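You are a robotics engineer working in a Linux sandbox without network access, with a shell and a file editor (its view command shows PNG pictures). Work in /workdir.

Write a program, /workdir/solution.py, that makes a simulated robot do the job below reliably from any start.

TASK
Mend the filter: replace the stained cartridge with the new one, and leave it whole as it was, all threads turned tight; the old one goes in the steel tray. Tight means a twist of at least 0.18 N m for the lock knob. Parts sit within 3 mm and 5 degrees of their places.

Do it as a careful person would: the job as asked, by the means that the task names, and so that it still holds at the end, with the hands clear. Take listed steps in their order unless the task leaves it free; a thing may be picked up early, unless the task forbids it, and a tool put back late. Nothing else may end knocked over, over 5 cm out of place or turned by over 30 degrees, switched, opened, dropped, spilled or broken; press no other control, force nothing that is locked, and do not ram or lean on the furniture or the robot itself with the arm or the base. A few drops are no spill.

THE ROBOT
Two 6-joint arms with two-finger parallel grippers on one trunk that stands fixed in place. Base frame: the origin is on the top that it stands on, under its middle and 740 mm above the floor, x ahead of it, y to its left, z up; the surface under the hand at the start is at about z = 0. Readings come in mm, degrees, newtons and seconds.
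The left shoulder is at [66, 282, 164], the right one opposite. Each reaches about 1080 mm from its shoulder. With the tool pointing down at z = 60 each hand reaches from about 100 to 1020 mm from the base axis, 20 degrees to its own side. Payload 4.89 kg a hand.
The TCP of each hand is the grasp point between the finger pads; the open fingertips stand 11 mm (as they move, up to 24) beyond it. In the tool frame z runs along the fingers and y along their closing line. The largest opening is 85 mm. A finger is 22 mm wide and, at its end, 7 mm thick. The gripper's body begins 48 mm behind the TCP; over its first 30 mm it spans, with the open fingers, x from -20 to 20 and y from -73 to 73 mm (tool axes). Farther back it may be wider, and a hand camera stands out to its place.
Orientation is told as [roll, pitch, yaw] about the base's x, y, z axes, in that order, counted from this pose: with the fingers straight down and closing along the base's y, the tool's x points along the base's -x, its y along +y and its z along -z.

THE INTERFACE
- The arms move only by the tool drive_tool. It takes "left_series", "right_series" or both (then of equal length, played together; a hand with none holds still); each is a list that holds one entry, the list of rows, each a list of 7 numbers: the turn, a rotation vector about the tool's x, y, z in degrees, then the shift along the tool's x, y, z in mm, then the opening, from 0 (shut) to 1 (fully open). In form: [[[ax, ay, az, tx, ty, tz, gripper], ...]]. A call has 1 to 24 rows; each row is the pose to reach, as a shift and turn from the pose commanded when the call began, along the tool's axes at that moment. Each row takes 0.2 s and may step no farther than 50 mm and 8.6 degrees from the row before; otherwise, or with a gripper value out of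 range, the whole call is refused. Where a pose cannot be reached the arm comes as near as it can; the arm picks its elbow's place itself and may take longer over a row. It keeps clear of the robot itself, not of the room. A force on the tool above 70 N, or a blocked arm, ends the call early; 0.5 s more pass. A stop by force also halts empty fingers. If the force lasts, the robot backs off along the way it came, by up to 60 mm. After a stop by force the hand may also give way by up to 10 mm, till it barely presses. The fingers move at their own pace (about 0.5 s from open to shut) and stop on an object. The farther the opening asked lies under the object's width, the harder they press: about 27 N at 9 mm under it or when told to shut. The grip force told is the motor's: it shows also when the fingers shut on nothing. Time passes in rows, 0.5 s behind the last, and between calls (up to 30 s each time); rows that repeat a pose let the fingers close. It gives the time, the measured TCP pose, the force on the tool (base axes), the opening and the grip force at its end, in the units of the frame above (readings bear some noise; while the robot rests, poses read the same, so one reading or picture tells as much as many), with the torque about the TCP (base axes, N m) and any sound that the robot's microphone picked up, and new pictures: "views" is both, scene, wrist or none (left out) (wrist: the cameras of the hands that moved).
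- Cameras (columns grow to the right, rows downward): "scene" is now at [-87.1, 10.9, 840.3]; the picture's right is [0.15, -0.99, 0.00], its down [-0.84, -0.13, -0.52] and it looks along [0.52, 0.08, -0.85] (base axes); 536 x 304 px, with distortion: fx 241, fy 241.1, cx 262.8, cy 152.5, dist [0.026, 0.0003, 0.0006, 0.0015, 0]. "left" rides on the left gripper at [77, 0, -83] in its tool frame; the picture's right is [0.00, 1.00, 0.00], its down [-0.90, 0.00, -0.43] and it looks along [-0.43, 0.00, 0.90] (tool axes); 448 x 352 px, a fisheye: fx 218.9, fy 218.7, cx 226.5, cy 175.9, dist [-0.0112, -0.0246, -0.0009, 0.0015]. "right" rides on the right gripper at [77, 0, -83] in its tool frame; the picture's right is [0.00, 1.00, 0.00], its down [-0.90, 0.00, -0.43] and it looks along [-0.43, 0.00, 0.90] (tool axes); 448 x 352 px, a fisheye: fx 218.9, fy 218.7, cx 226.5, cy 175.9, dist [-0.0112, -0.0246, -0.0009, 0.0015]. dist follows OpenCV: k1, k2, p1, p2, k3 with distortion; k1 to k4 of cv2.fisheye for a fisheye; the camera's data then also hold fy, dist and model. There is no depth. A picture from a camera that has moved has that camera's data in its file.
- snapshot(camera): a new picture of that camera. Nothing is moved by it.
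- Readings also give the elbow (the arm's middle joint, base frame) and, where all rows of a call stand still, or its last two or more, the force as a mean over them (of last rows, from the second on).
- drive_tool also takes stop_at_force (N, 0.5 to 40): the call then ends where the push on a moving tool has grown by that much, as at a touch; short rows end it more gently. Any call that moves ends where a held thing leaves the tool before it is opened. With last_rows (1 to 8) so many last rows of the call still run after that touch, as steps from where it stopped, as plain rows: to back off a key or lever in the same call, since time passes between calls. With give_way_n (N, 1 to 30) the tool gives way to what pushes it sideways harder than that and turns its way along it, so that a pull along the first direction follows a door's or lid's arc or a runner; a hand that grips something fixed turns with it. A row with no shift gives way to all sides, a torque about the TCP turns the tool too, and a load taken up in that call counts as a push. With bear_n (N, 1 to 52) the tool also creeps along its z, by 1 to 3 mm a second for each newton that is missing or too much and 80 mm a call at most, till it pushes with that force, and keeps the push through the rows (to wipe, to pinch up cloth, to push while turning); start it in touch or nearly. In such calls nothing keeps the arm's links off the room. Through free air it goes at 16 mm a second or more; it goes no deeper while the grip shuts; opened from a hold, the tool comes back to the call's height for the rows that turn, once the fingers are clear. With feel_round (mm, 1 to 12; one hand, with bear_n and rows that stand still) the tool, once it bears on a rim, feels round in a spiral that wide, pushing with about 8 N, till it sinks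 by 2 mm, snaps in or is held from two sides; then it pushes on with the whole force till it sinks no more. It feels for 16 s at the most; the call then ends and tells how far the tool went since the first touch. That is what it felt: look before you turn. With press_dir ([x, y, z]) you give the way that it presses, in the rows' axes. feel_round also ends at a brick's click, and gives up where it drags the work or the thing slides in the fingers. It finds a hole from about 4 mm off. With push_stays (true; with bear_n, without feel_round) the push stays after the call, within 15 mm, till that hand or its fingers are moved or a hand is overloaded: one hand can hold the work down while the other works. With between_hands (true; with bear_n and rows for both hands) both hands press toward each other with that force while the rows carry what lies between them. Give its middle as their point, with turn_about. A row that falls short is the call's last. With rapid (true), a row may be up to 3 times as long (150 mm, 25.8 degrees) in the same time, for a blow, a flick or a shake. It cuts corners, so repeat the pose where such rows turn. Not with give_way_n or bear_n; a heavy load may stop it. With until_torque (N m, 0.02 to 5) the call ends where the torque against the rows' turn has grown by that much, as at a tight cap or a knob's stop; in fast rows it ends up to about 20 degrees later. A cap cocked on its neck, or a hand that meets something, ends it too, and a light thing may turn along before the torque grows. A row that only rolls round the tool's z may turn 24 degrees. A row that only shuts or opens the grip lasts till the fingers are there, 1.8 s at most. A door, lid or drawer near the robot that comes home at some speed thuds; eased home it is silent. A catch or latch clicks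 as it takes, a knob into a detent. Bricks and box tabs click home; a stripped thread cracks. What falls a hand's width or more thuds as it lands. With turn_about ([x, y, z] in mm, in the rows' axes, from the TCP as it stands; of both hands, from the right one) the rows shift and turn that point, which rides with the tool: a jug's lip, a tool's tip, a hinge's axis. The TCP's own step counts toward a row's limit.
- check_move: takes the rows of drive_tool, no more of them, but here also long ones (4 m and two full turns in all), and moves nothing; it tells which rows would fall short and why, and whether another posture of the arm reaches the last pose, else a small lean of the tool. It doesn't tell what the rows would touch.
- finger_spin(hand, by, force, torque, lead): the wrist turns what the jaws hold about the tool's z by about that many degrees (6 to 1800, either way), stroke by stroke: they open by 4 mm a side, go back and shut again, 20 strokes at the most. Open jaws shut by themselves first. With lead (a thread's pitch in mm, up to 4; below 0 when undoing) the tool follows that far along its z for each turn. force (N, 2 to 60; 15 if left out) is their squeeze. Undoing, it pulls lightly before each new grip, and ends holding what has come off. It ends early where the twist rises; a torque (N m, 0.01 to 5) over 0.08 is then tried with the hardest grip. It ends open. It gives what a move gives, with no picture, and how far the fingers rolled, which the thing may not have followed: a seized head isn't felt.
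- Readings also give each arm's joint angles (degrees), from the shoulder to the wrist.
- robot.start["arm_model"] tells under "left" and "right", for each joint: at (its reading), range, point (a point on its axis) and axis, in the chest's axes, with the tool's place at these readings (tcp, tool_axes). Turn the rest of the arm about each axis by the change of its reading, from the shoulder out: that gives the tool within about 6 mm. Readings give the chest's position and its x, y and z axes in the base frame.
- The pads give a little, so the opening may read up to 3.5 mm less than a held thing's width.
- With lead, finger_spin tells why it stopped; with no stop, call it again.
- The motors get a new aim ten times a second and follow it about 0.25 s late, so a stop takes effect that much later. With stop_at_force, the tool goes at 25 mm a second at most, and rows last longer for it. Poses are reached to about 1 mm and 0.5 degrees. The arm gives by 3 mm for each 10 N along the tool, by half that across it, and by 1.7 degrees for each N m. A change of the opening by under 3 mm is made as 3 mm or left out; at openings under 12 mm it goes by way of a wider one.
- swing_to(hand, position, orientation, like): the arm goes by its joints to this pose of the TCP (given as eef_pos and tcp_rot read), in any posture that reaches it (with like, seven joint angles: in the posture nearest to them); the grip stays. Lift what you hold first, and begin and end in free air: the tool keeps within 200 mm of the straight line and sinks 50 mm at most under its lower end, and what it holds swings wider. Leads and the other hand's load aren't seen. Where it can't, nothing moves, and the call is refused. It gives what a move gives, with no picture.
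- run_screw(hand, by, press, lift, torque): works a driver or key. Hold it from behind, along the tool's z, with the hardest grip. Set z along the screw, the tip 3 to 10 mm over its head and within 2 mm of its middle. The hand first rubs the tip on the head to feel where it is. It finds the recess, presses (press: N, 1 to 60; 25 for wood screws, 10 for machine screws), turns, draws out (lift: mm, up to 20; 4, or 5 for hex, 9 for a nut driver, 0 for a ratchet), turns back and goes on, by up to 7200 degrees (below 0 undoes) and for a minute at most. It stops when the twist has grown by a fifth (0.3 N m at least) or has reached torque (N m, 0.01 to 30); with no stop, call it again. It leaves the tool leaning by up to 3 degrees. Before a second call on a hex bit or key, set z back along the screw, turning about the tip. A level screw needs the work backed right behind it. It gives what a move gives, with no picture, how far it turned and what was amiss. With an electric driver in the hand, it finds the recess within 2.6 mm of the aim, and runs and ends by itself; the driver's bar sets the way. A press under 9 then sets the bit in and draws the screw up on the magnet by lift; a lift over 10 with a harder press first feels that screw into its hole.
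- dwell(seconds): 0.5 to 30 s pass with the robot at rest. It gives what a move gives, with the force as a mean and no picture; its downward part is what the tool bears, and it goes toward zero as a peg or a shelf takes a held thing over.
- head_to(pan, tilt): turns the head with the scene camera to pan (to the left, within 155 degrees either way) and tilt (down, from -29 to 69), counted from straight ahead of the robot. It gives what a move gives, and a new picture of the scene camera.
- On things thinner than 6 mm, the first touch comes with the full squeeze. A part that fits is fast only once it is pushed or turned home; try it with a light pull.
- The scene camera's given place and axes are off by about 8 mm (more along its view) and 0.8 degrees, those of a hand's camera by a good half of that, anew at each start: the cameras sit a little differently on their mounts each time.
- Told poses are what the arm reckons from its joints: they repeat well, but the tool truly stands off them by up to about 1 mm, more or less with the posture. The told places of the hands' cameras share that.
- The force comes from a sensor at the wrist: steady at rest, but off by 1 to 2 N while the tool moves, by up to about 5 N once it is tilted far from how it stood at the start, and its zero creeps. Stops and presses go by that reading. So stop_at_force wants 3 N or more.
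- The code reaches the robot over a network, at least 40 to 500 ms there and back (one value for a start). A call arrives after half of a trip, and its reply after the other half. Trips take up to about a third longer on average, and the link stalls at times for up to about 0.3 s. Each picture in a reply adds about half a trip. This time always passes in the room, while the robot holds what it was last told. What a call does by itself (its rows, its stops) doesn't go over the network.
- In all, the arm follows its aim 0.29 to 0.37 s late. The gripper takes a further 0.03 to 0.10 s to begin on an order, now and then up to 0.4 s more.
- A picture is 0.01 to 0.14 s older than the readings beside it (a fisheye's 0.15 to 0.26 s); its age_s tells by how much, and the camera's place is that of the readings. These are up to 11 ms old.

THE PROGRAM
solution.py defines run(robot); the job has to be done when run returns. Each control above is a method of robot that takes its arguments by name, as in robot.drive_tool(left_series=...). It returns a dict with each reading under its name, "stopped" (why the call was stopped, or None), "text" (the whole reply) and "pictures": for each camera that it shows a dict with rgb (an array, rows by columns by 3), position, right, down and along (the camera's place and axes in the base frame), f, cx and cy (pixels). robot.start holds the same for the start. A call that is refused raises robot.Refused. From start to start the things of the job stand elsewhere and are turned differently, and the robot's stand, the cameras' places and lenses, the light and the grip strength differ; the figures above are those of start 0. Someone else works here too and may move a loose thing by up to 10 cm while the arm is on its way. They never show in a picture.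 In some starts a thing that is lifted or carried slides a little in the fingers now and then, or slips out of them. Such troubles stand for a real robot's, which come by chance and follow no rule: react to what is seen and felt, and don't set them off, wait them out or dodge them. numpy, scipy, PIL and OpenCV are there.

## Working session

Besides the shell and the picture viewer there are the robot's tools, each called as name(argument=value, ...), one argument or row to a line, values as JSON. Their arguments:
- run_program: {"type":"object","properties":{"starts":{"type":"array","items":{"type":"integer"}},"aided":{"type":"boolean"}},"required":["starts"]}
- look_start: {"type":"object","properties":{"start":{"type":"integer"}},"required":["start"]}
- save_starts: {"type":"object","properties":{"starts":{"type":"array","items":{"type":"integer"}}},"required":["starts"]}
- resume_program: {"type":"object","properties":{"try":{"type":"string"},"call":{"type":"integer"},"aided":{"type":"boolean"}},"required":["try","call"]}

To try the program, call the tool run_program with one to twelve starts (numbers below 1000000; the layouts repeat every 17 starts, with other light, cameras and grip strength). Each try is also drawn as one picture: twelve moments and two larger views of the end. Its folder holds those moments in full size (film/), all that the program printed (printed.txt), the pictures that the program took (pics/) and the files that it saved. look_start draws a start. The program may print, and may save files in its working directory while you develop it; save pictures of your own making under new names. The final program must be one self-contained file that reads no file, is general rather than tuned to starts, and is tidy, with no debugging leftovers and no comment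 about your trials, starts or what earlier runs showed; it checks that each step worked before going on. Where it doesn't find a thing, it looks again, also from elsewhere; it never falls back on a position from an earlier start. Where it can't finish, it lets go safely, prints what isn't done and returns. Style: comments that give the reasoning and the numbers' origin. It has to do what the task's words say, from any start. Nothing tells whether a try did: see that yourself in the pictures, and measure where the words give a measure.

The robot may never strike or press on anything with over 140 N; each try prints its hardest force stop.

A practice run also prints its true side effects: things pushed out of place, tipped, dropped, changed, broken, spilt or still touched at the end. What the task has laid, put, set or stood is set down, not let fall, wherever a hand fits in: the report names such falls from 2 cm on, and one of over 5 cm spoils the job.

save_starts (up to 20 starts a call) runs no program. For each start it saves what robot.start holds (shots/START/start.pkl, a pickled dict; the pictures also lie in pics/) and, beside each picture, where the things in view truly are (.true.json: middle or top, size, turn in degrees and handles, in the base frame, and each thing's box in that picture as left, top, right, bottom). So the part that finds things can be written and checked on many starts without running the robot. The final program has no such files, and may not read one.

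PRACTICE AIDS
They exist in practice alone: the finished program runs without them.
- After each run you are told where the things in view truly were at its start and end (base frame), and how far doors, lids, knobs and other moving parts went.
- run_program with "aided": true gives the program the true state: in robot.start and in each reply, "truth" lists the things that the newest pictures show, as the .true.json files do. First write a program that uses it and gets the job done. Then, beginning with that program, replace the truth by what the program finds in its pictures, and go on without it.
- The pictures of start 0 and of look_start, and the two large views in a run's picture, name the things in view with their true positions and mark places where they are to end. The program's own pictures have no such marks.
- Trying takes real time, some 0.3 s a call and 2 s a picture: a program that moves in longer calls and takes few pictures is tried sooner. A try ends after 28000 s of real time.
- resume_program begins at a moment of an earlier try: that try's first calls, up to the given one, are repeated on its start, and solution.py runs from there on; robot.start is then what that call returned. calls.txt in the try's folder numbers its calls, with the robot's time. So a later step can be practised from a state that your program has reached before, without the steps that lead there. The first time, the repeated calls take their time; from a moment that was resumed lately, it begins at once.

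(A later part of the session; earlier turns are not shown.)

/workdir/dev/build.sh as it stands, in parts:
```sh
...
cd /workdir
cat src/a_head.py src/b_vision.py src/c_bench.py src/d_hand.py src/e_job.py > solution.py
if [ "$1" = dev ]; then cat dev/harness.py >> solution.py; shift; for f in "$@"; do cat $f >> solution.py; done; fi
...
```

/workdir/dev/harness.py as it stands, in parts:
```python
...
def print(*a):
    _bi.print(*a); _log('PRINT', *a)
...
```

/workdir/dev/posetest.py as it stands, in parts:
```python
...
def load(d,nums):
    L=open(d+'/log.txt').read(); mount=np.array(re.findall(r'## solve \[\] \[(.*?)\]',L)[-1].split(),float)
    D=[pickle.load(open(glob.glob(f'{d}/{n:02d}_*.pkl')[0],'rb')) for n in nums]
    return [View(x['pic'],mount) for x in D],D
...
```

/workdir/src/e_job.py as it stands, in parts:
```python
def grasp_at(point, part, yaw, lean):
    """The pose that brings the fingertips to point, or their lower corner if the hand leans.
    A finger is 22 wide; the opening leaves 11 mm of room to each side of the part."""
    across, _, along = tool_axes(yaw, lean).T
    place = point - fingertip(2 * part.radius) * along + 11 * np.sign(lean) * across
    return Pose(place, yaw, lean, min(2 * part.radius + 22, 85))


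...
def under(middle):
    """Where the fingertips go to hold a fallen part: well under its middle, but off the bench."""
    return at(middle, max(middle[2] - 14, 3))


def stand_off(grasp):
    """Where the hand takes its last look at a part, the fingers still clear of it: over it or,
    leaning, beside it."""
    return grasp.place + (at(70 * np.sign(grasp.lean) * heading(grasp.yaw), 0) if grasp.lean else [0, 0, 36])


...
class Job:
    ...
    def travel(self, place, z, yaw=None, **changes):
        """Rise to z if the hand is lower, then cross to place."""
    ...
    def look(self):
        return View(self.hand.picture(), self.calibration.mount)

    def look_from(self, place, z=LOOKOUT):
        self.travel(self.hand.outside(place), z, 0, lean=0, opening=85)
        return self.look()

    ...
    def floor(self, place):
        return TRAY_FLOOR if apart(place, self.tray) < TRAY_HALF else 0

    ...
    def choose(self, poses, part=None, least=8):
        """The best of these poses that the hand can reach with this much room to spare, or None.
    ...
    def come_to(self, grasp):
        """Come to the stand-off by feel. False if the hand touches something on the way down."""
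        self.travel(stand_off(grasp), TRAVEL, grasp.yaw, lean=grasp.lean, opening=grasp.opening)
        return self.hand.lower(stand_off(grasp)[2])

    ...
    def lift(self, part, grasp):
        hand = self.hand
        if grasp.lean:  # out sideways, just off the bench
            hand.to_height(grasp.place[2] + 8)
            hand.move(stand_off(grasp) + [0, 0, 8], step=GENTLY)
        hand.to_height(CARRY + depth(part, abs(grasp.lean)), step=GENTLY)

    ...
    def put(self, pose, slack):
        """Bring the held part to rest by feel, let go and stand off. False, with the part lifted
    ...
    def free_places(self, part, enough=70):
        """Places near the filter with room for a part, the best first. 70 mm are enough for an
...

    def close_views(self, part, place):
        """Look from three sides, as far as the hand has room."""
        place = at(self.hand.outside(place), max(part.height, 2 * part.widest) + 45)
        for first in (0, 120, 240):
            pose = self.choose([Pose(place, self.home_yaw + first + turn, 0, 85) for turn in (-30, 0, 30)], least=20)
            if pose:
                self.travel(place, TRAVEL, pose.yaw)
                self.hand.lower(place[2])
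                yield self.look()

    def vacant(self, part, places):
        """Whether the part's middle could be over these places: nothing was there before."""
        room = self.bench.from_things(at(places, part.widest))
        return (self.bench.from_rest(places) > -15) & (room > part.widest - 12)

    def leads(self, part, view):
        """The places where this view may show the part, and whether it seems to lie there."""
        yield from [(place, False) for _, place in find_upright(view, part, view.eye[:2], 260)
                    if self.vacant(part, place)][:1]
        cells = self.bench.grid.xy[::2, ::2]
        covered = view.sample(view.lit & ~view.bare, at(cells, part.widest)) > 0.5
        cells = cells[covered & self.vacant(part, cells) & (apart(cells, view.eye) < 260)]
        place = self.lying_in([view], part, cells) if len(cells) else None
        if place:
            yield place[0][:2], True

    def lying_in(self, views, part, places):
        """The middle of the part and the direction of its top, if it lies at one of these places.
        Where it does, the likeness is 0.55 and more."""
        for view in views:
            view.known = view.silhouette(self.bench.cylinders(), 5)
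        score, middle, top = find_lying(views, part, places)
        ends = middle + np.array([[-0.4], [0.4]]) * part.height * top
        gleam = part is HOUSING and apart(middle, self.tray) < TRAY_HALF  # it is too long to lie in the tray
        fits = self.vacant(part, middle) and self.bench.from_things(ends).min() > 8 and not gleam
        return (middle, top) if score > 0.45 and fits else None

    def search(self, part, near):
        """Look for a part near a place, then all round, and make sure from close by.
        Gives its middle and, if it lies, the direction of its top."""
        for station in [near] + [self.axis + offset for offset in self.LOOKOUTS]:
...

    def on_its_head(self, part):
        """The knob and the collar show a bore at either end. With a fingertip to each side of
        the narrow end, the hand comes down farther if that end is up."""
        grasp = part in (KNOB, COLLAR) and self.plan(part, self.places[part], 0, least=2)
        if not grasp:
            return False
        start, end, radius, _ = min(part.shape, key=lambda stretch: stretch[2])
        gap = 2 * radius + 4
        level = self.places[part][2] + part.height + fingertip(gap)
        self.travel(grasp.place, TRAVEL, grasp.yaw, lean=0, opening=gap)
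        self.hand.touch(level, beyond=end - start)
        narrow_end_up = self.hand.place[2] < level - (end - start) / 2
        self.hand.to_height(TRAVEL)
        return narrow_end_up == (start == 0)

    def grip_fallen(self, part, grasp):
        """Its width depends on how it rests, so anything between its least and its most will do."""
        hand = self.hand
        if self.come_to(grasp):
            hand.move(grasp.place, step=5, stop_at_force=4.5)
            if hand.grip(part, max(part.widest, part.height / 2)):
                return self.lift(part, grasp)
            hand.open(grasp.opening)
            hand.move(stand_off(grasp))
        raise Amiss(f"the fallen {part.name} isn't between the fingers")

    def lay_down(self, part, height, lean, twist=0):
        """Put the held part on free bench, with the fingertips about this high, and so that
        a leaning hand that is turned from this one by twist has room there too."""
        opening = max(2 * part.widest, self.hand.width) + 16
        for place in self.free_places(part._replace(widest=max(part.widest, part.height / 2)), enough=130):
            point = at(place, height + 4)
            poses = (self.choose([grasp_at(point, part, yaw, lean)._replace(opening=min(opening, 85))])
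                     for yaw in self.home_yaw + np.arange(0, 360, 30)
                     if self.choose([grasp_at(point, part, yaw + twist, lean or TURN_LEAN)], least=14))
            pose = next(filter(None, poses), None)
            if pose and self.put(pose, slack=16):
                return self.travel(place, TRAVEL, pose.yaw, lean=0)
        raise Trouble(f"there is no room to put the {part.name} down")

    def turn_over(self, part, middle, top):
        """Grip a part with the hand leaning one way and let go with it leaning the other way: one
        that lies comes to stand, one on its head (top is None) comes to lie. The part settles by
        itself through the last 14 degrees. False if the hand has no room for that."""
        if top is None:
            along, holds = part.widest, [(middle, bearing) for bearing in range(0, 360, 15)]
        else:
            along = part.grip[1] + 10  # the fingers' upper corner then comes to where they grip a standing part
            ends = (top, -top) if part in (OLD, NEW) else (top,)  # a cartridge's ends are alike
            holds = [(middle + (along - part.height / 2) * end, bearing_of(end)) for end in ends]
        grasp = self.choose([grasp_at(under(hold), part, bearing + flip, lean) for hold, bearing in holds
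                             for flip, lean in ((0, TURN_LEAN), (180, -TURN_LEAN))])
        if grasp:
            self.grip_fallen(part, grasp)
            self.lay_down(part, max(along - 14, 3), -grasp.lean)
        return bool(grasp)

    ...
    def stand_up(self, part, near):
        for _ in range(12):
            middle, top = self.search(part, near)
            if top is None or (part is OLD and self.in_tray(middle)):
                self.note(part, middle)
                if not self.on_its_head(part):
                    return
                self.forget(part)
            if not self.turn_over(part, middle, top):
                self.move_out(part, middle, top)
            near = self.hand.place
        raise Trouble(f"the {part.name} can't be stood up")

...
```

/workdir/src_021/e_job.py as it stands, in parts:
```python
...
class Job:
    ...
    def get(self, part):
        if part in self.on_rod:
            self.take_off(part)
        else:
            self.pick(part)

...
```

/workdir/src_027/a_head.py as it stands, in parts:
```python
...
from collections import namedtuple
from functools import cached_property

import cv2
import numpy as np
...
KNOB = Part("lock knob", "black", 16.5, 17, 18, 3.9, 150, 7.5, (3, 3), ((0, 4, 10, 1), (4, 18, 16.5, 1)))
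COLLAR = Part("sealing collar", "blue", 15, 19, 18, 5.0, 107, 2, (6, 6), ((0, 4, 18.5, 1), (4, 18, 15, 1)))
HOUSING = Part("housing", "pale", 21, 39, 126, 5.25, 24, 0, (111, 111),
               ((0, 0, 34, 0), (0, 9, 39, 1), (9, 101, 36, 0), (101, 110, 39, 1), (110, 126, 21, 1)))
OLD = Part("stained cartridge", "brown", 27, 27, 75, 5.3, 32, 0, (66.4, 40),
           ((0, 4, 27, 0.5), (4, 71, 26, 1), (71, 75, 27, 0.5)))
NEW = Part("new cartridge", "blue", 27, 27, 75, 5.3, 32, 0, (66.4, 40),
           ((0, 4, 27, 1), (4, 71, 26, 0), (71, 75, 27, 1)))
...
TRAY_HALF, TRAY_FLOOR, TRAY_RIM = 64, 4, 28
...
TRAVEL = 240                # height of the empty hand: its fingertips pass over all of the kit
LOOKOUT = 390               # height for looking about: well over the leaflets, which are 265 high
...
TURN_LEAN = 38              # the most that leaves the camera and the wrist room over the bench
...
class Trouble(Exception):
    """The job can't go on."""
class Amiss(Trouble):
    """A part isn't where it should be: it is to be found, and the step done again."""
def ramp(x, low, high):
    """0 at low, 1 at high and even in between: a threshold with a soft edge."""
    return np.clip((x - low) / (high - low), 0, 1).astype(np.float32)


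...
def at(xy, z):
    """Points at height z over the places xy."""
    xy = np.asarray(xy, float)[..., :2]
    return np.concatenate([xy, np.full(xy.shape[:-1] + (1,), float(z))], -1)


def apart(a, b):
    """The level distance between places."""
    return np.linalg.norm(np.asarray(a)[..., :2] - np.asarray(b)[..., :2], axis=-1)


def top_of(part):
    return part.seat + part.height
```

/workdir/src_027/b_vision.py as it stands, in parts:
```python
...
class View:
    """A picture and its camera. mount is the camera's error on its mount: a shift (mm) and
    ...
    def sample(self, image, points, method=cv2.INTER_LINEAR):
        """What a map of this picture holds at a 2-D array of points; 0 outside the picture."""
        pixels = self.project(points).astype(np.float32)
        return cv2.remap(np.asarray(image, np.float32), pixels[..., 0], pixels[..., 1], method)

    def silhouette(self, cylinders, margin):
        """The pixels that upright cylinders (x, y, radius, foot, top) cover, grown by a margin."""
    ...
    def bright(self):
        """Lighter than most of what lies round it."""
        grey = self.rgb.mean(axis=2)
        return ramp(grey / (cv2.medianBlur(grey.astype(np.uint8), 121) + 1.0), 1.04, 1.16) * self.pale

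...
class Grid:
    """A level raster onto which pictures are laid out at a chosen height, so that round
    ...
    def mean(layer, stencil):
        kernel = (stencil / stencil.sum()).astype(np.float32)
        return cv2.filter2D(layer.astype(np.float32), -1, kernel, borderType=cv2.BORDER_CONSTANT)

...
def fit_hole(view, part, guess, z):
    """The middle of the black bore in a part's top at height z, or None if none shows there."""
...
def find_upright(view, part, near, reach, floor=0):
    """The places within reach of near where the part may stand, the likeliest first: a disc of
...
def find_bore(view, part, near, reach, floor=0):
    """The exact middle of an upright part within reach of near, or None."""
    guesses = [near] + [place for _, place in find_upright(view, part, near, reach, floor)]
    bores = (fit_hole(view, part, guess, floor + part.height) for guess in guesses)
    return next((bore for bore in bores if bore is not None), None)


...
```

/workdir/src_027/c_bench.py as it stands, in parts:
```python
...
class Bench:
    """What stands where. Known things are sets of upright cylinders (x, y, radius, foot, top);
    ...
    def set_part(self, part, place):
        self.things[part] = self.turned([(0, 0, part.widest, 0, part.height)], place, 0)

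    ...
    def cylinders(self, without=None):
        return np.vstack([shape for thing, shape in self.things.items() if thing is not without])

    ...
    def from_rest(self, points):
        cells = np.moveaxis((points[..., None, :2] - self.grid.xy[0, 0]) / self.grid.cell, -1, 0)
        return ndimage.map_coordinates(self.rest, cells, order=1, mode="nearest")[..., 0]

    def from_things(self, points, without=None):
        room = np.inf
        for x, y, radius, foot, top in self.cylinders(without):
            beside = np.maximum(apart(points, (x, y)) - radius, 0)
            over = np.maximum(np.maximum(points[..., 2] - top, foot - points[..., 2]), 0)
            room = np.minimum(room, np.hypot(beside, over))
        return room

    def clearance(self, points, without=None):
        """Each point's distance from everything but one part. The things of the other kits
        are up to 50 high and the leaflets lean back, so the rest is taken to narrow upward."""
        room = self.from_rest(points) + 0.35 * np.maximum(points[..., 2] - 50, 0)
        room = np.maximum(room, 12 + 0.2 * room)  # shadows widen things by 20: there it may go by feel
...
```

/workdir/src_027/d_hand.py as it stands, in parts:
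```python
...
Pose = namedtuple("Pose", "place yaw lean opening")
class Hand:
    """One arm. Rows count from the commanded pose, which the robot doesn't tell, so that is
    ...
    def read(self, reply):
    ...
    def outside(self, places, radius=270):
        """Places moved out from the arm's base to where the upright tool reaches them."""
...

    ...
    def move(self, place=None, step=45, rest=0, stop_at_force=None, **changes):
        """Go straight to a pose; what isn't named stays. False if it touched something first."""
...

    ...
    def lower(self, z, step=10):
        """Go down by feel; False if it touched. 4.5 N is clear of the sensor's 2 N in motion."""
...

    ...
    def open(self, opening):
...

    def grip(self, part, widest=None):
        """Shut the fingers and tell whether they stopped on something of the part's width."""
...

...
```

View /tmp/a.png

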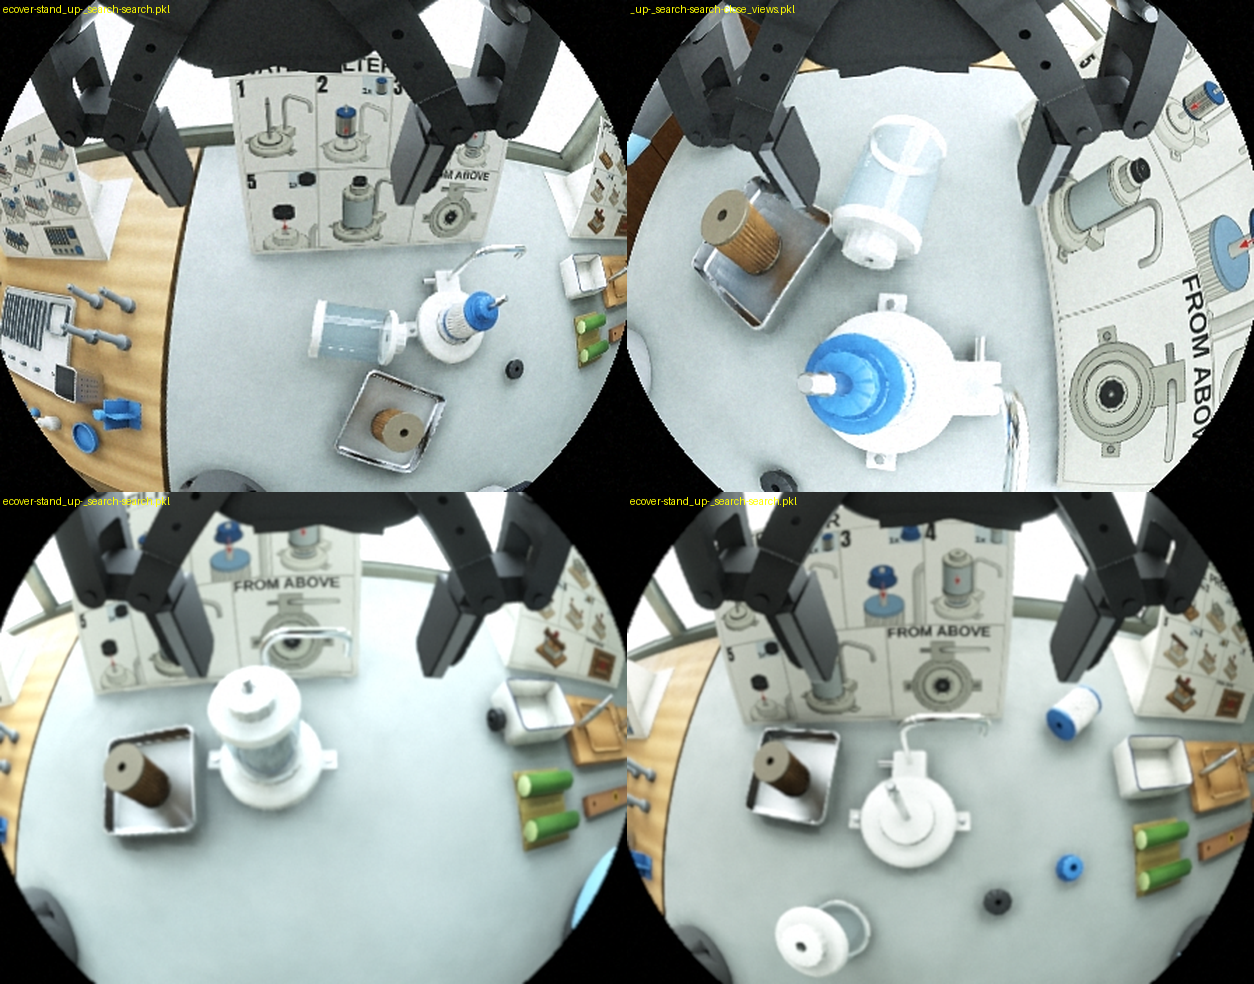

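```bash
cd /workdir && cat dev/lietest.py; cat dev/maps.py; python dev/maps.py /tmp/b.png 3 bright:runs/027_start9/39_*.pkl bare:runs/027_start9/39_*.pkl pale:runs/027_start9/39_*.pkl bright:runs/027_start9/40_*.pkl bare:runs/027_start9/40_*.pkl white:runs/027_start9/39_*.pkl
```

```text
import pickle,glob,numpy as np,re,sys,os,time
from multiprocessing import Pool
exec(''.join(open(f'/workdir/src/{n}.py').read() for n in ['a_head','b_vision','c_bench','d_hand','e_job']))
np.set_printoptions(precision=1,suppress=True)
PARTS={p.name:p for p in (KNOB,COLLAR,HOUSING,OLD,NEW)}
def bench_of(d,truth,part):
    rest,xy,things=pickle.load(open(d+'/bench.pk','rb'))
    b=Bench(xy[0,0]+[330,520],0); b.rest=rest; b.things={'filter':things[0],'tray':things[1]}
    for t in truth:
        for n,p in PARTS.items():
            if t['name'].endswith(n) and p is not part and t['centre'][2]<66 and not t['tilt']: b.set_part(p,np.array(t['centre'][:2]))
    return b
def one(d):
    L=open(d+'/log.txt').read(); mount=np.array(re.findall(r'## solve \[\] \[(.*?)\]',L)[-1].split(),float)
    pend=[]; out=[]
    for l in L.split('\n'):
        m=re.match(r'   PIC (\S+)',l)
        if m:
            if 'close_views' not in m[1]: pend=[]; far=m[1]
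            else: pend.append(m[1])
        m=re.match(r'   # find_lying \[\[\] (.*) <25>\] -> \[(\S+) \[(.*?)\]',l)
        if m:
            part=PARTS[m[1]]; D=[pickle.load(open(f'{d}/{n}.pkl','rb')) for n in (pend or [far])]; pend=[]
            truth=sum([x['truth'] for x in D],[]); b=bench_of(d,truth,part); V=[View(x['pic'],mount) for x in D]
            for v in V: v.known=v.silhouette(b.cylinders(),6)
            c=np.array(m[3].split(),float)[:2]; T=[t for t in truth if t['name'].endswith(part.name)]
            s,mid,top=find_lying(V,part,Grid(c-10,c+11,5).xy.reshape(-1,2))
            true=T and apart(T[0]['centre'],c)<20 and 60<T[0]['tilt']<120
            out.append((bool(true),part.name[:7],d[5:],len(V),m[2],round(s,2),(mid-T[0]['centre']) if true else mid))
    return out
if __name__=='__main__':
    R=sum(Pool(8).map(one,sum([sorted(glob.glob(a)) for a in sys.argv[1:]],[])),[])
    for r in sorted(R,key=lambda r:(r[1],r[0],r[5])):
        if r[0] or r[5]>0.33: print(*r)
import sys,pickle,numpy as np,re,os
from PIL import Image
exec(''.join(open(f'/workdir/src/{n}.py').read() for n in ['a_head','b_vision']))
# maps.py out cols map:pkl ...
out,cols=sys.argv[1],int(sys.argv[2]); ims=[]
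for a in sys.argv[3:]:
    m,f=a.split(':'); import glob; f=glob.glob(f)[0]; v=View(pickle.load(open(f,'rb'))['pic'])
    ims.append(np.vstack([v.rgb[::-1,::-1],np.dstack([getattr(v,m)[::-1,::-1]*255]*3)]).astype(np.uint8))
Image.fromarray(np.hstack(ims)).save(out)
```

View /tmp/b.png

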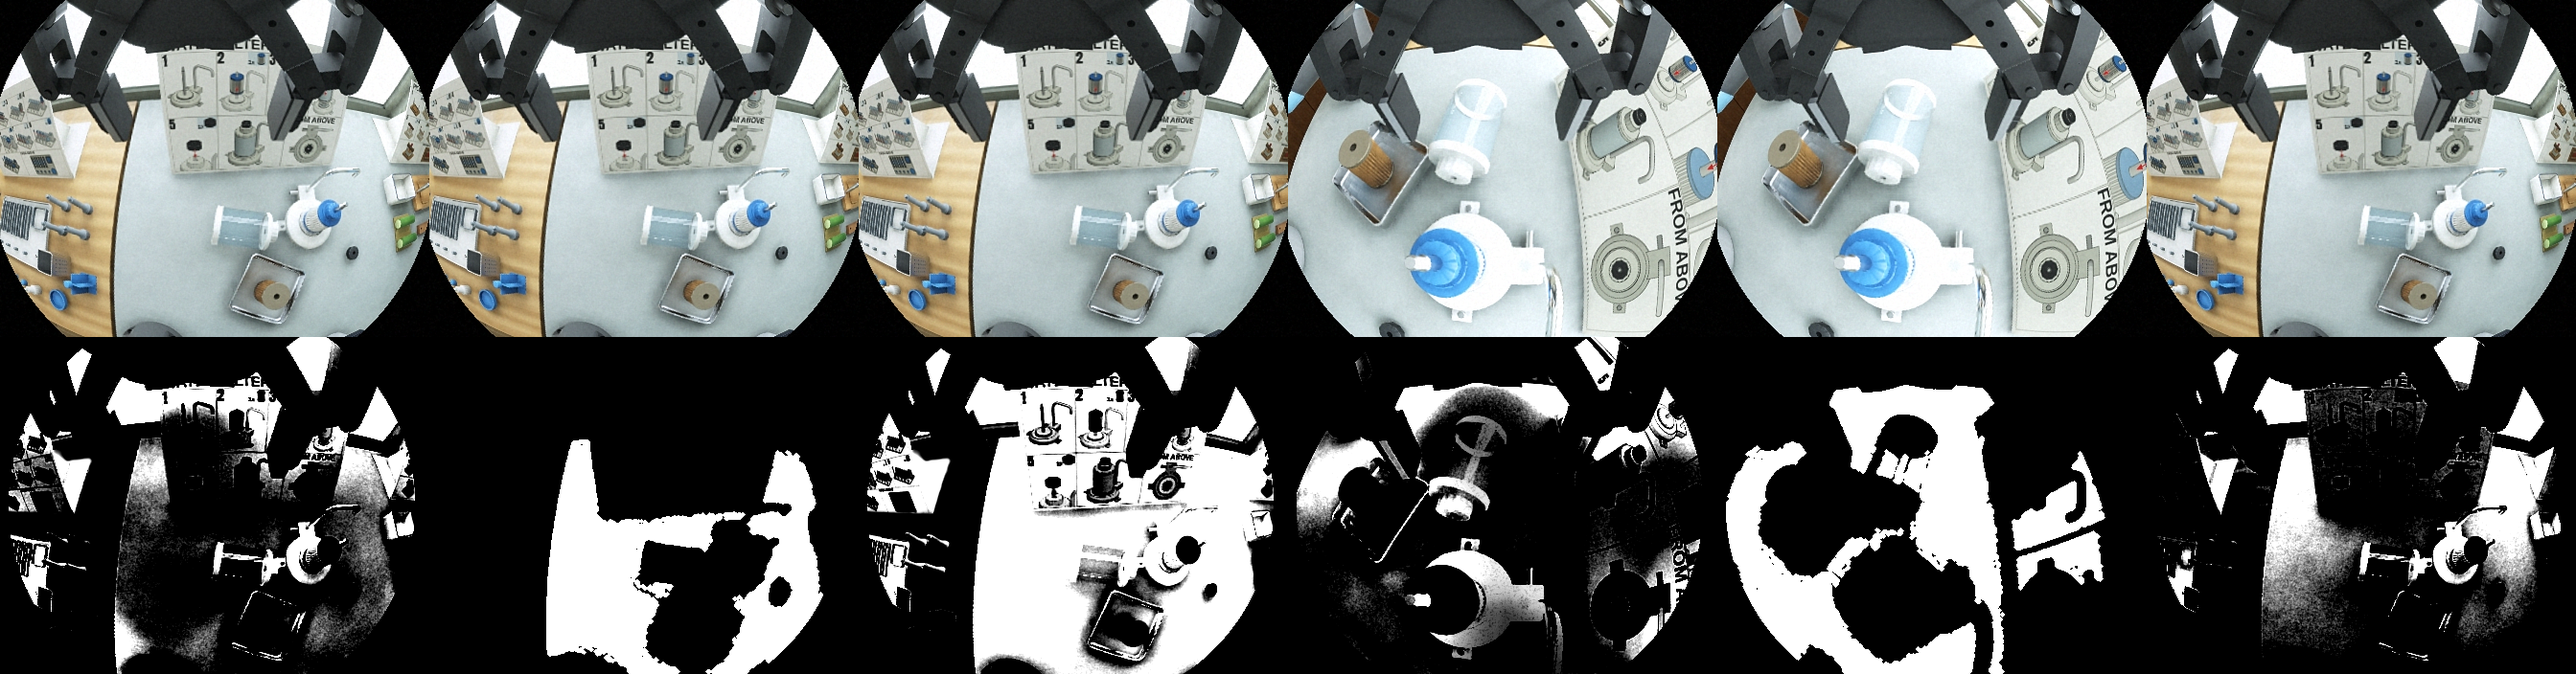

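```bash
cd /workdir && cat > dev/room.py <<'E'
import pickle,glob,numpy as np,sys
exec(''.join(open(f'/workdir/src/{n}.py').read() for n in ['a_head','b_vision','c_bench','d_hand','e_job']))
from PIL import Image
np.set_printoptions(precision=0,suppress=True)
d='runs/027_start2'
class R: start=pickle.load(open('shots/2/start.pkl','rb'))
j=Job(R); rest,xy,things=pickle.load(open(d+'/bench.pk','rb'))
j.axis=xy[0,0]+[330,520]; j.bench=b=Bench(j.axis,3); b.rest=rest; b.things={'filter':things[0],'tray':things[1]}; j.home_yaw=3
for p,c in ((HOUSING,(205,155)),(COLLAR,(284,-140)),(KNOB,(249,-40)),(OLD,(405,238))): b.set_part(p,np.array(c,float))
Hand.can_reach=lambda s,*a:True
part=NEW
for place in j.free_places(part._replace(widest=37.5),enough=130):
    out=[]
    for yaw in 3+np.arange(0,360,30):
        pose=grasp_at(at(place,17),part,yaw,38)
        out.append(max([l for l in (0,2,4,6,8,10,12,14,16,20) if j.choose([pose],least=l)],default=-1))
    print(place,out)
im=np.clip(b.clearance(at(xy,0))*2+60,0,255).astype(np.uint8)[::-1,::-1]
Image.fromarray(im).resize((im.shape[1]*4,im.shape[0]*4)).save('/tmp/a.png')
E
python dev/room.py
```

```text
[ 404. -115.    0.] [0, -1, -1, -1, -1, -1, -1, 8, 4, -1, 4, 8]
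[414. -75.   0.] [-1, -1, -1, -1, -1, -1, -1, -1, 4, 0, 12, 2]
[369. -95.   0.] [-1, -1, -1, -1, -1, -1, -1, 10, 2, 0, 8, 4]
[ 439. -135.    0.] [-1, -1, -1, -1, -1, -1, -1, 4, 0, -1, 6, -1]
[ 504. -155.    0.] [-1, -1, -1, -1, -1, -1, -1, 2, -1, -1, -1, -1]
[404. 410.   0.] [8, 4, 0, -1, 2, -1, -1, -1, 2, 0, 4, 2]
[424. -35.   0.] [-1, -1, -1, -1, -1, -1, -1, -1, 2, 0, -1, -1]
[364. 410.   0.] [10, 4, 0, -1, 0, -1, -1, -1, 4, 4, 4, 2]
[334. -75.   0.] [-1, -1, -1, -1, -1, -1, 2, 2, 4, 2, 4, 4]
[ 374. -145.    0.] [0, -1, -1, -1, -1, -1, -1, 2, 0, -1, -1, 6]
```

View /tmp/a.png

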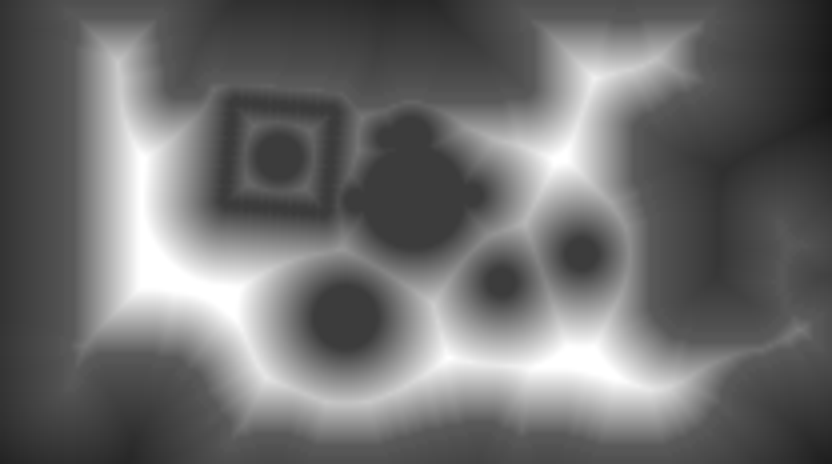

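```bash
cd /workdir && python - <<'E'
p='src/e_job.py'; s=open(p).read()
def rep(a,b):
    global s
    assert s.count(a)==1,(a,s.count(a)); s=s.replace(a,b)
i=s.index('    def close_views(self'); k=s.index('    def on_its_head(')
s=s[:i]+'''    def close_views(self, part, place):
        """Look from three sides, from close by where the hand has room for that."""
        place, heights = self.hand.outside(place), (max(part.height, 2 * part.widest) + 45, TRAVEL + 50)
        for yaw in self.home_yaw + np.array([0, 120, 240]):
            pose = first_of(self.choose([Pose(at(place, z), yaw + turn, 0, 85) for turn in (-30, 0, 30)], least=20)
                            for z in heights)
            if pose:
                self.travel(place, max(pose.place[2], TRAVEL), pose.yaw)
                self.hand.lower(pose.place[2])
                yield self.look()

    def vacant(self, part, places):
        """Whether the part's middle could be over these places: nothing was there before."""
        room = self.bench.from_things(at(places, part.widest))
        return (self.bench.from_rest(places) > -15) & (room > part.widest - 12)

    def lying_in(self, views, part, places):
        """The ways in which the part may lie at these places, each as its middle and the
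        direction of its top. A likeness of 0.45 allows for half of it being hidden."""
        if part in (HOUSING, KNOB):  # the tray's steel gleams as white and as black as they are
            places = places[apart(places, self.tray) > TRAY_HALF + 10]
        for view in views:
            view.known = view.silhouette(self.bench.cylinders(), 5)
        for _ in range(3):
            score, middle, top = find_lying(views, part, places) if len(places) else (0, None, None)
            if score < 0.45:
                return
            ends = middle + np.array([[-0.4], [0.4]]) * part.height * top
            if self.vacant(part, middle) and self.bench.from_things(ends).min() > 8:
                yield middle, top
            places = places[apart(places, middle) > part.widest + 20]

    def leads(self, part, view):
        """The places where this view may show the part, and whether it seems to lie there."""
        yield from [(place, False) for _, place in find_upright(view, part, view.eye[:2], 260)
                    if self.vacant(part, place)][:1]
        cells = self.bench.grid.xy[::2, ::2]
        covered = view.sample(view.lit & ~view.bare, at(cells, part.widest)) > 0.5
        cells = cells[covered & self.vacant(part, cells) & (apart(cells, view.eye) < 260)]
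        yield from ((middle[:2], True) for middle, _ in self.lying_in([view], part, cells))

    def search(self, part, near):
        """Look for a part near a place, then all round, and make sure from other sides.
        Gives its middle and, if it lies, the direction of its top."""
        for station in [near] + [self.axis + offset for offset in self.LOOKOUTS]:
            view = self.look_from(station, TRAVEL + part.height if station is near else LOOKOUT)
            for lead, lies in self.leads(part, view):
                views = list(self.close_views(part, lead))
                bores = [find_bore(close, part, lead, 20, self.floor(lead)) for close in views]
                bores = [bore for bore in bores if bore is not None]
                if 2 * len(bores) > len(views):
                    return at(np.median(bores, axis=0), part.height / 2), None
                round_lead = Grid(lead - 10, lead + 11, 5).xy.reshape(-1, 2)
                found = lies and views and first_of(self.lying_in(views, part, round_lead))
                if found:
                    return found
        raise Trouble(f"the {part.name} is nowhere in sight")

'''+s[k:]
i=s.index('    def grip_fallen(self'); k=s.index('    def turn_over(')
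s=s[:i]+'''    def grip_fallen(self, part, grasp):
        """Its width depends on how it rests, so anything between its least and its most will do."""
        hand = self.hand
        if self.come_to(grasp):
            hand.move(grasp.place, step=5, stop_at_force=4.5)
            if hand.grip(part, max(part.widest, part.height / 2)):
                return self.lift(part, grasp)
            hand.open(grasp.opening)
            hand.move(stand_off(grasp))
        raise Amiss(f"the fallen {part.name} isn't between the fingers")

    def shift_fallen(self, part, grasp, height, lean, twist=0):
        """Take a fallen part to free bench and let go with this lean, the fingertips about this
        high. A leaning hand that is turned from this one by twist is to have room there too."""
        self.grip_fallen(part, grasp)
        opening = min(max(2 * part.widest, self.hand.width) + 16, 85)
        places = self.free_places(part._replace(widest=max(part.widest, part.height / 2)), enough=130)
        for least, place in product((14, 8, 3), places):
            point = at(place, height + 4)
            pose = first_of(self.choose([grasp_at(point, part, yaw, lean)._replace(opening=opening)], least=least / 2)
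                            for yaw in self.home_yaw + np.arange(0, 360, 15)
                            if self.choose([grasp_at(point, part, yaw + twist, lean or TURN_LEAN)], least=least))
            if pose and self.put(pose, slack=16):
                return self.travel(place, TRAVEL, pose.yaw, lean=0)
        self.put(grasp, slack=16)
        raise Trouble(f"there is no room to stand the {part.name} up")

'''+s[k:]
rep('''    def turn_over(self, part, middle, top):''','''    def turn_over(self, part, middle, top, least):''')
rep('''for flip, lean in ((0, TURN_LEAN), (180, -TURN_LEAN))])
        if grasp:
            self.grip_fallen(part, grasp)
            self.lay_down(part, max(along - 14, 3), -grasp.lean)
''','''for flip, lean in ((0, TURN_LEAN), (180, -TURN_LEAN))], least=least)
        if grasp:
            self.shift_fallen(part, grasp, max(along - 14, 3), -grasp.lean)
''')
rep('''        self.grip_fallen(part, grasp)
        self.lay_down(part, under(middle)[2], grasp.lean, 90 * round((bearing - grasp.yaw) / 90))
''','''        self.shift_fallen(part, grasp, under(middle)[2], grasp.lean, 90 * round((bearing - grasp.yaw) / 90))
''')
rep('''        for _ in range(12):
            middle, top = self.search(part, near)''','''        """Look anew after each move. Once the part is on the freest bench, less room must do."""
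        for least in [8] + 11 * [2]:
            middle, top = self.search(part, near)''')
rep('self.turn_over(part, middle, top):','self.turn_over(part, middle, top, least):')
open(p,'w').write(s)
p='src/a_head.py'; s=open(p).read()
rep('from functools import cached_property\n','from functools import cached_property\nfrom itertools import product\n')
rep('''def top_of(part):''','''def first_of(findings):
    return next((found for found in findings if found is not None), None)


def top_of(part):''')
open(p,'w').write(s)
p='src/b_vision.py'; s=open(p).read()
rep('''    bores = (fit_hole(view, part, guess, floor + part.height) for guess in guesses)
    return next((bore for bore in bores if bore is not None), None)
''','''    return first_of(fit_hole(view, part, guess, floor + part.height) for guess in guesses)
''')
rep('''        """Lighter than most of what lies round it."""''','''        """Lighter than most of what lies round it, and not bench."""''')
rep("1.04, 1.16) * self.pale","1.04, 1.16) * self.pale * ~self.bare")
open(p,'w').write(s)
E
cat > dev/leadtest.py <<'E'
import pickle,glob,numpy as np,re,sys,os,time
from multiprocessing import Pool
exec(''.join(open(f'/workdir/src/{n}.py').read() for n in ['a_head','b_vision','c_bench','d_hand','e_job']))
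np.set_printoptions(precision=0,suppress=True)
PARTS={p.name:p for p in (KNOB,COLLAR,HOUSING,OLD,NEW)}
_fl=find_lying; SC=[]
def find_lying(*a):
    r=_fl(*a); SC.append(round(r[0],2)); return r
def one(d):
    if not os.path.exists(d+'/bench.pk'): return []
    L=open(d+'/log.txt').read(); M=re.findall(r'## solve \[\] \[(.*?)\]',L); mount=np.array(M[-1].split(),float)
    rest,xy,things=pickle.load(open(d+'/bench.pk','rb')); out=[]; known={}
    for f in sorted(glob.glob(d+'/*.pkl'),key=lambda f:int(os.path.basename(f).split('_')[0])):
        D=pickle.load(open(f,'rb')); known.update({t['name']:t for t in D['truth'] or []})
        if not f.endswith('search.pkl'): continue
        for t in D['truth']:
            part=next((p for n,p in PARTS.items() if t['name'].endswith(n)),None)
            if not part or not 60<(t.get('tilt') or 0)<120 or t['centre'][2]>45: continue
            j=Job.__new__(Job); j.axis=xy[0,0]+[330,520]; j.bench=b=Bench(j.axis,0); b.rest=rest; b.things={'filter':things[0],'tray':things[1]}; j.tray=things[1][:,:2].mean(0)
            for u in known.values():
                for n,p in PARTS.items():
                    if u['name'].endswith(n) and p is not part and u['centre'][2]<66 and not u['tilt']: b.set_part(p,np.array(u['centre'][:2]))
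            v=View(D['pic'],mount)
            if apart(v.eye,t['centre'])>260: continue
            SC.clear(); leads=list(j.leads(part,v))
            hit=[k for k,(pl,lies) in enumerate(leads) if lies and apart(pl,t['centre'])<15]
            out.append((part.name[:7],bool(hit),f[5:22],t['centre'],list(SC),[(np.round(pl).tolist(),lies) for pl,lies in leads]))
    return out
if __name__=='__main__':
    R=sum(Pool(8).map(one,sum([sorted(glob.glob(a)) for a in sys.argv[1:]],[])),[])
    for r in sorted(R,key=lambda r:r[:3]): print(*r)
E
time python dev/leadtest.py 'runs/02[3-7]_*' | sed 's/np.float[0-9]*//g' | cut -c1-190
```

```text
housing False 026_start11/46_ec [252.0, 138.0, 38.0] [(0.47), (0.46), (0.64)] [([410.0, 146.0], False), ([597.0, 298.0], True), ([252.0, 86.0], True)]
housing False 026_start11/49_ec [252.0, 138.0, 38.0] [(0.41)] []
housing True 025_start0/13_eco [177.0, 322.0, 39.0] [(0.63), (0.53), (0.49)] [([187.0, 333.0], True), ([108.0, 267.0], True)]
housing True 025_start12/20_ec [476.0, 453.0, 39.0] [(0.55), (0.49), (0.48)] [([413.0, 149.0], False), ([481.0, 462.0], True), ([636.0, 279.0], True), ([418.0, 387.0], True)]
housing True 025_start12/51_ec [476.0, 453.0, 39.0] [(0.56), (0.51), (0.51)] [([393.0, 182.0], False), ([486.0, 461.0], True), ([449.0, 360.0], True)]
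housing True 026_start11/39_ec [252.0, 138.0, 38.0] [(0.77), (0.62), (0.46)] [([364.0, 191.0], False), ([163.0, 168.0], True), ([258.0, 143.0], True), ([179.0, 129.0], True)]
housing True 026_start11/58_ec [252.0, 138.0, 38.0] [(0.66), (0.62), (0.62)] [([441.0, -11.0], False), ([165.0, 174.0], True), ([260.0, 143.0], True), ([175.0, 194.0], True)]
housing True 026_start11/62_ec [252.0, 138.0, 38.0] [(0.57), (0.55), (0.39)] [([317.0, 165.0], False), ([166.0, 170.0], True), ([254.0, 138.0], True)]
housing True 026_start11/69_ec [252.0, 138.0, 38.0] [(0.61), (0.49), (0.68)] [([255.0, 140.0], True), ([212.0, 223.0], True), ([645.0, 311.0], True)]
housing True 026_start11/72_ec [252.0, 138.0, 38.0] [(0.74), (0.59), (0.6)] [([429.0, 6.0], False), ([177.0, 184.0], True), ([257.0, 141.0], True)]
housing True 027_start9/39_eco [347.0, 228.0, 39.0] [(0.57), (0.55), (0.44)] [([385.0, 150.0], False), ([352.0, 229.0], True)]
lock kn True 025_start2/16_eco [273.0, -46.0, 16.0] [(0.94), (0.64), (0.59)] [([264.0, -49.0], False), ([269.0, -47.0], True)]
lock kn True 025_start2/20_eco [265.0, -53.0, 16.0] [(0.93), (0.61), (0.32)] [([251.0, -52.0], False), ([262.0, -53.0], True)]
lock kn True 026_start13/66_ec [127.0, 760.0, 16.0] [(0.96), (0.45), (0.44)] [([124.0, 759.0], True), ([76.0, 914.0], True)]
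lock kn True 026_start13/74_ec [168.0, 787.0, 16.0] [(0.95), (0.47), (0.45)] [([160.0, 788.0], False), ([165.0, 785.0], True), ([162.0, 917.0], True), ([27.0, 913.0], True)]
lock kn True 026_start13/80_ec [131.0, 767.0, 16.0] [(0.93), (0.46), (0.41)] [([122.0, 764.0], False), ([129.0, 765.0], True), ([8.0, 912.0], True)]
lock kn True 026_start13/86_ec [129.0, 767.0, 16.0] [(0.96), (0.46), (0.4)] [([124.0, 762.0], False), ([127.0, 765.0], True), ([6.0, 912.0], True)]
lock kn True 026_start5/51_eco [318.0, 822.0, 16.0] [(0.93), (0.49), (0.45)] [([315.0, 824.0], False), ([313.0, 821.0], True), ([35.0, 964.0], True)]
lock kn True 026_start5/58_eco [355.0, 359.0, 16.0] [(0.96), (0.43)] [([348.0, 357.0], False), ([352.0, 359.0], True)]
new car False 024_start4/26_eco [494.0, -59.0, 27.0] [(0.43)] []
new car True 023_start16/20_se [375.0, -98.0, 26.0] [(0.8), (0.67), (0.43)] [([374.0, -95.0], True), ([324.0, -46.0], True)]
new car True 023_start16/24_se [403.0, -96.0, 26.0] [(0.76), (0.72), (0.72)] [([402.0, -96.0], True), ([401.0, -94.0], True), ([401.0, -94.0], True)]
new car True 025_start11/26_ec [275.0, -61.0, 27.0] [(0.78), (0.44)] [([276.0, -63.0], True)]
new car True 025_start11/33_ec [275.0, -61.0, 27.0] [(0.91), (0.58), (0.6)] [([276.0, -61.0], True), ([260.0, -53.0], True), ([256.0, -46.0], True)]
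new car True 025_start11/39_ec [275.0, -61.0, 27.0] [(0.81), (0.63), (0.56)] [([247.0, -20.0], False), ([274.0, -61.0], True), ([261.0, -132.0], True)]
new car True 025_start11/42_ec [275.0, -61.0, 27.0] [(0.78), (0.74), (0.51)] [([276.0, -63.0], True), ([248.0, -127.0], True)]
new car True 025_start11/46_ec [275.0, -61.0, 27.0] [(0.84), (0.77), (0.39)] [([275.0, -60.0], True), ([268.0, -58.0], True)]
new car True 025_start11/52_ec [269.0, -145.0, 27.0] [(0.81), (0.65), (0.5)] [([269.0, -146.0], True), ([197.0, -143.0], True), ([342.0, -144.0], True)]
new car True 025_start5/38_eco [421.0, 379.0, 27.0] [(0.83), (0.4)] [([420.0, 378.0], True)]
new car True 025_start8/31_eco [438.0, -144.0, 27.0] [(0.89), (0.48), (0.4)] [([437.0, -145.0], True), ([474.0, -116.0], True)]
new car True 025_start8/35_eco [196.0, -137.0, 27.0] [(0.86), (0.45), (0.63)] [([196.0, -138.0], True), ([126.0, -158.0], True)]
new car True 026_start13/17_ec [180.0, 363.0, 26.0] [(0.91), (0.51), (0.24)] [([179.0, 368.0], True)]
new car True 026_start13/20_ec [124.0, 801.0, 26.0] [(0.93), (0.92), (0.92)] [([123.0, 799.0], True), ([123.0, 799.0], True), ([123.0, 799.0], True)]
new car True 026_start13/24_ec [129.0, 797.0, 26.0] [(0.9), (0.72), (0.28)] [([129.0, 796.0], True), ([57.0, 791.0], True)]
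new car True 026_start2/29_eco [511.0, -246.0, 27.0] [(0.84), (0.35)] [([509.0, -247.0], True)]
new car True 026_start2/33_eco [407.0, -109.0, 27.0] [(0.82), (0.77), (0.81)] [([407.0, -110.0], True), ([347.0, -148.0], True), ([407.0, -111.0], True)]
new car True 026_start2/36_eco [372.0, -88.0, 27.0] [(0.78), (0.71), (0.42)] [([369.0, -89.0], True), ([332.0, -29.0], True)]
new car True 026_start2/40_eco [408.0, 429.0, 27.0] [(0.86), (0.63), (0.28)] [([407.0, 429.0], True), ([335.0, 432.0], True)]
new car True 027_start15/28_ec [307.0, -224.0, 27.0] [(0.9), (0.76), (0.23)] [([307.0, -222.0], True), ([238.0, -208.0], True)]
new car True 027_start15/29_ec [231.0, 92.0, 27.0] [(0.76), (0.5), (0.55)] [([231.0, 92.0], True), ([178.0, 42.0], True)]
sealing True 025_start1/19_eco [403.0, -49.0, 16.0] [(0.91), (0.0)] [([402.0, -50.0], True)]
stained True 023_start16/32_se [357.0, -203.0, 27.0] [(0.85), (0.55), (0.85)] [([357.0, -200.0], True), ([358.0, -200.0], True)]
stained True 023_start16/49_se [357.0, -203.0, 26.0] [(0.88), (0.69), (0.69)] [([357.0, -200.0], True)]
stained True 023_start3/20_sea [502.0, 811.0, 26.0] [(0.97), (0.55), (0.97)] [([255.0, 994.0], False), ([500.0, 811.0], True), ([501.0, 811.0], True)]
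stained True 023_start3/24_sea [476.0, 815.0, 26.0] [(0.98), (0.55), (0.49)] [([257.0, 993.0], False), ([475.0, 813.0], True)]
stained True 024_start5/24_eco [136.0, 604.0, 27.0] [(0.95), (0.51), (0.47)] [([155.0, 918.0], False), ([134.0, 603.0], True)]
real	6m43.130s
user	13m0.850s
sys	0m3.726s
```

```bash
cd /workdir && grep -n "shift_fallen\|first_of\|def lying_in" src/*.py | head -20; export OMP_NUM_THREADS=1; python dev/maps.py /tmp/b.png 3 bright:runs/026_start11/39_*.pkl bright:runs/026_start11/72_*.pkl bright:runs/027_start9/39_*.pkl bright:runs/025_start12/20_*.pkl; time python dev/lietest.py 'runs/02[4567]_*' | grep housing
```

```text
src/a_head.py:89:def first_of(findings):
src/b_vision.py:255:    return first_of(fit_hole(view, part, guess, floor + part.height) for guess in guesses)
src/e_job.py:317:            pose = first_of(self.choose([Pose(at(place, z), yaw + turn, 0, 85) for turn in (-30, 0, 30)], least=20)
src/e_job.py:329:    def lying_in(self, views, part, places):
src/e_job.py:366:                found = lies and views and first_of(self.lying_in(views, part, round_lead))
src/e_job.py:397:    def shift_fallen(self, part, grasp, height, lean, twist=0):
src/e_job.py:405:            pose = first_of(self.choose([grasp_at(point, part, yaw, lean)._replace(opening=opening)], least=least / 2)
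src/e_job.py:426:            self.shift_fallen(part, grasp, max(along - 14, 3), -grasp.lean)
src/e_job.py:442:        self.shift_fallen(part, grasp, under(middle)[2], grasp.lean, 90 * round((bearing - grasp.yaw) / 90))
False housing 025_start12 3 0.30 0.34 [449.7 367.5  39. ]
False housing 026_start11 2 0.40 0.4 [179.2 180.3  39. ]
False housing 024_start0 3 0.41 0.44 [392.8 161.9  39. ]
False housing 026_start11 6 0.42 0.44 [178.  178.3  39. ]
True housing 025_start12 3 0.39 0.56 [ 3.3 -1.4  0. ]
True housing 025_start0 3 0.62 0.66 [1.  0.1 0. ]
real	2m31.496s
user	4m15.494s
sys	0m1.188s
```

View /tmp/b.png

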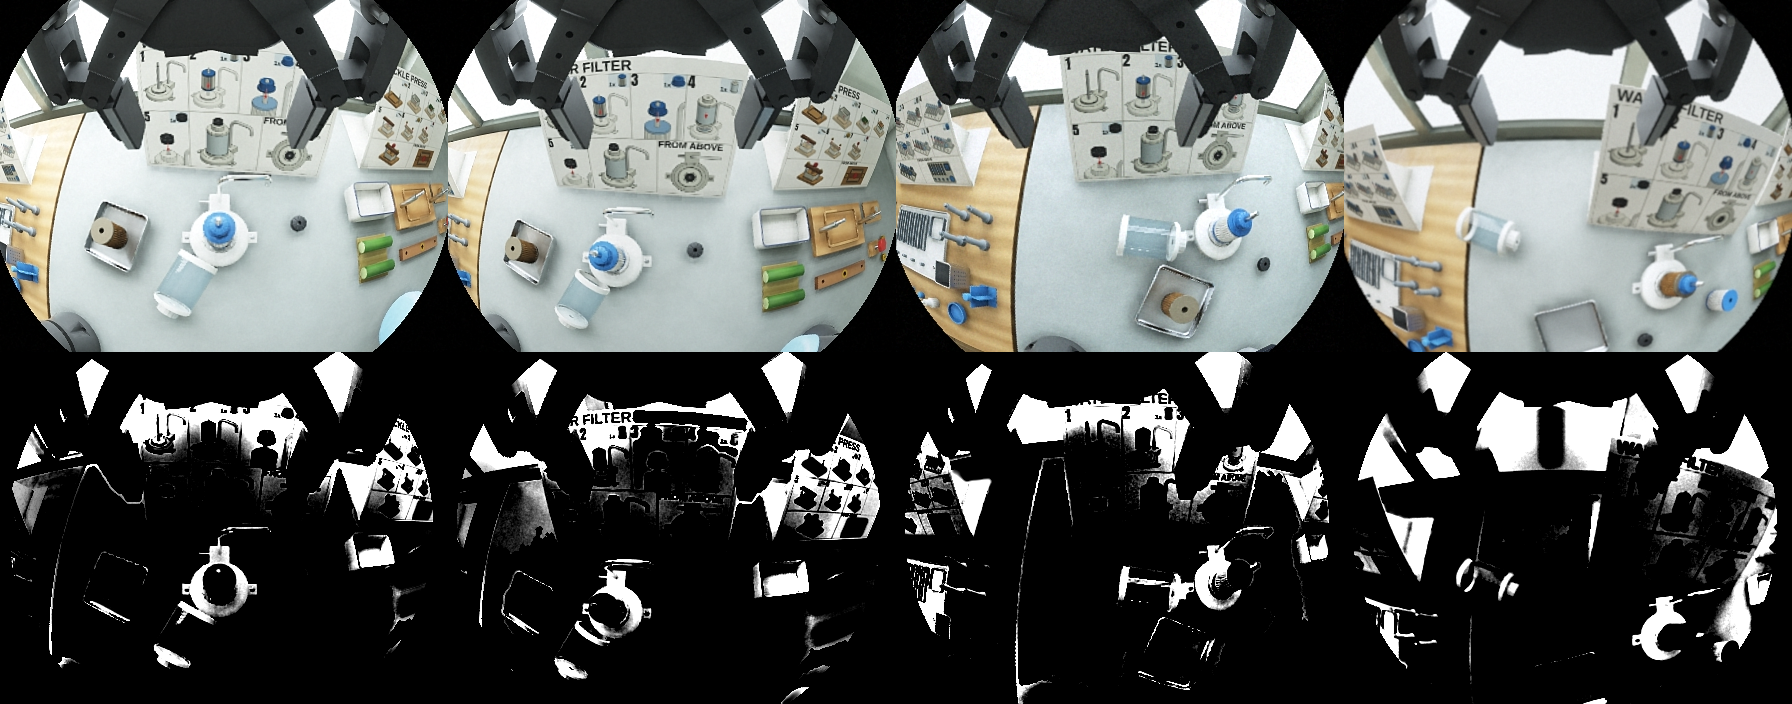

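```bash
cd /workdir && cat > /tmp/g.py <<'E'
import sys,pickle,glob,numpy as np
from PIL import Image
exec(''.join(open(f'/workdir/src/{n}.py').read() for n in ['a_head','b_vision']))
fs=['026_start11/39_','026_start11/41_','027_start9/39_','027_start9/40_','025_start12/20_','025_start12/25_','025_start0/13_','025_start0/15_']
rows=[]
for f in fs:
    v=View(pickle.load(open(glob.glob('runs/'+f+'*.pkl')[0],'rb'))['pic'])
    c=cv2.GaussianBlur(v.relative,(0,0),1.4); r=c[...,2]/c[...,0]
    g=ramp(r,1.0,1.3)*v.lit
    rows.append(np.vstack([v.rgb[::-1,::-1],np.dstack([g[::-1,::-1]*255]*3)]).astype(np.uint8))
Image.fromarray(np.vstack([np.hstack(rows[:4]),np.hstack(rows[4:])])).save('/tmp/b.png')
E
python /tmp/g.py
```

```text
(no output)
```

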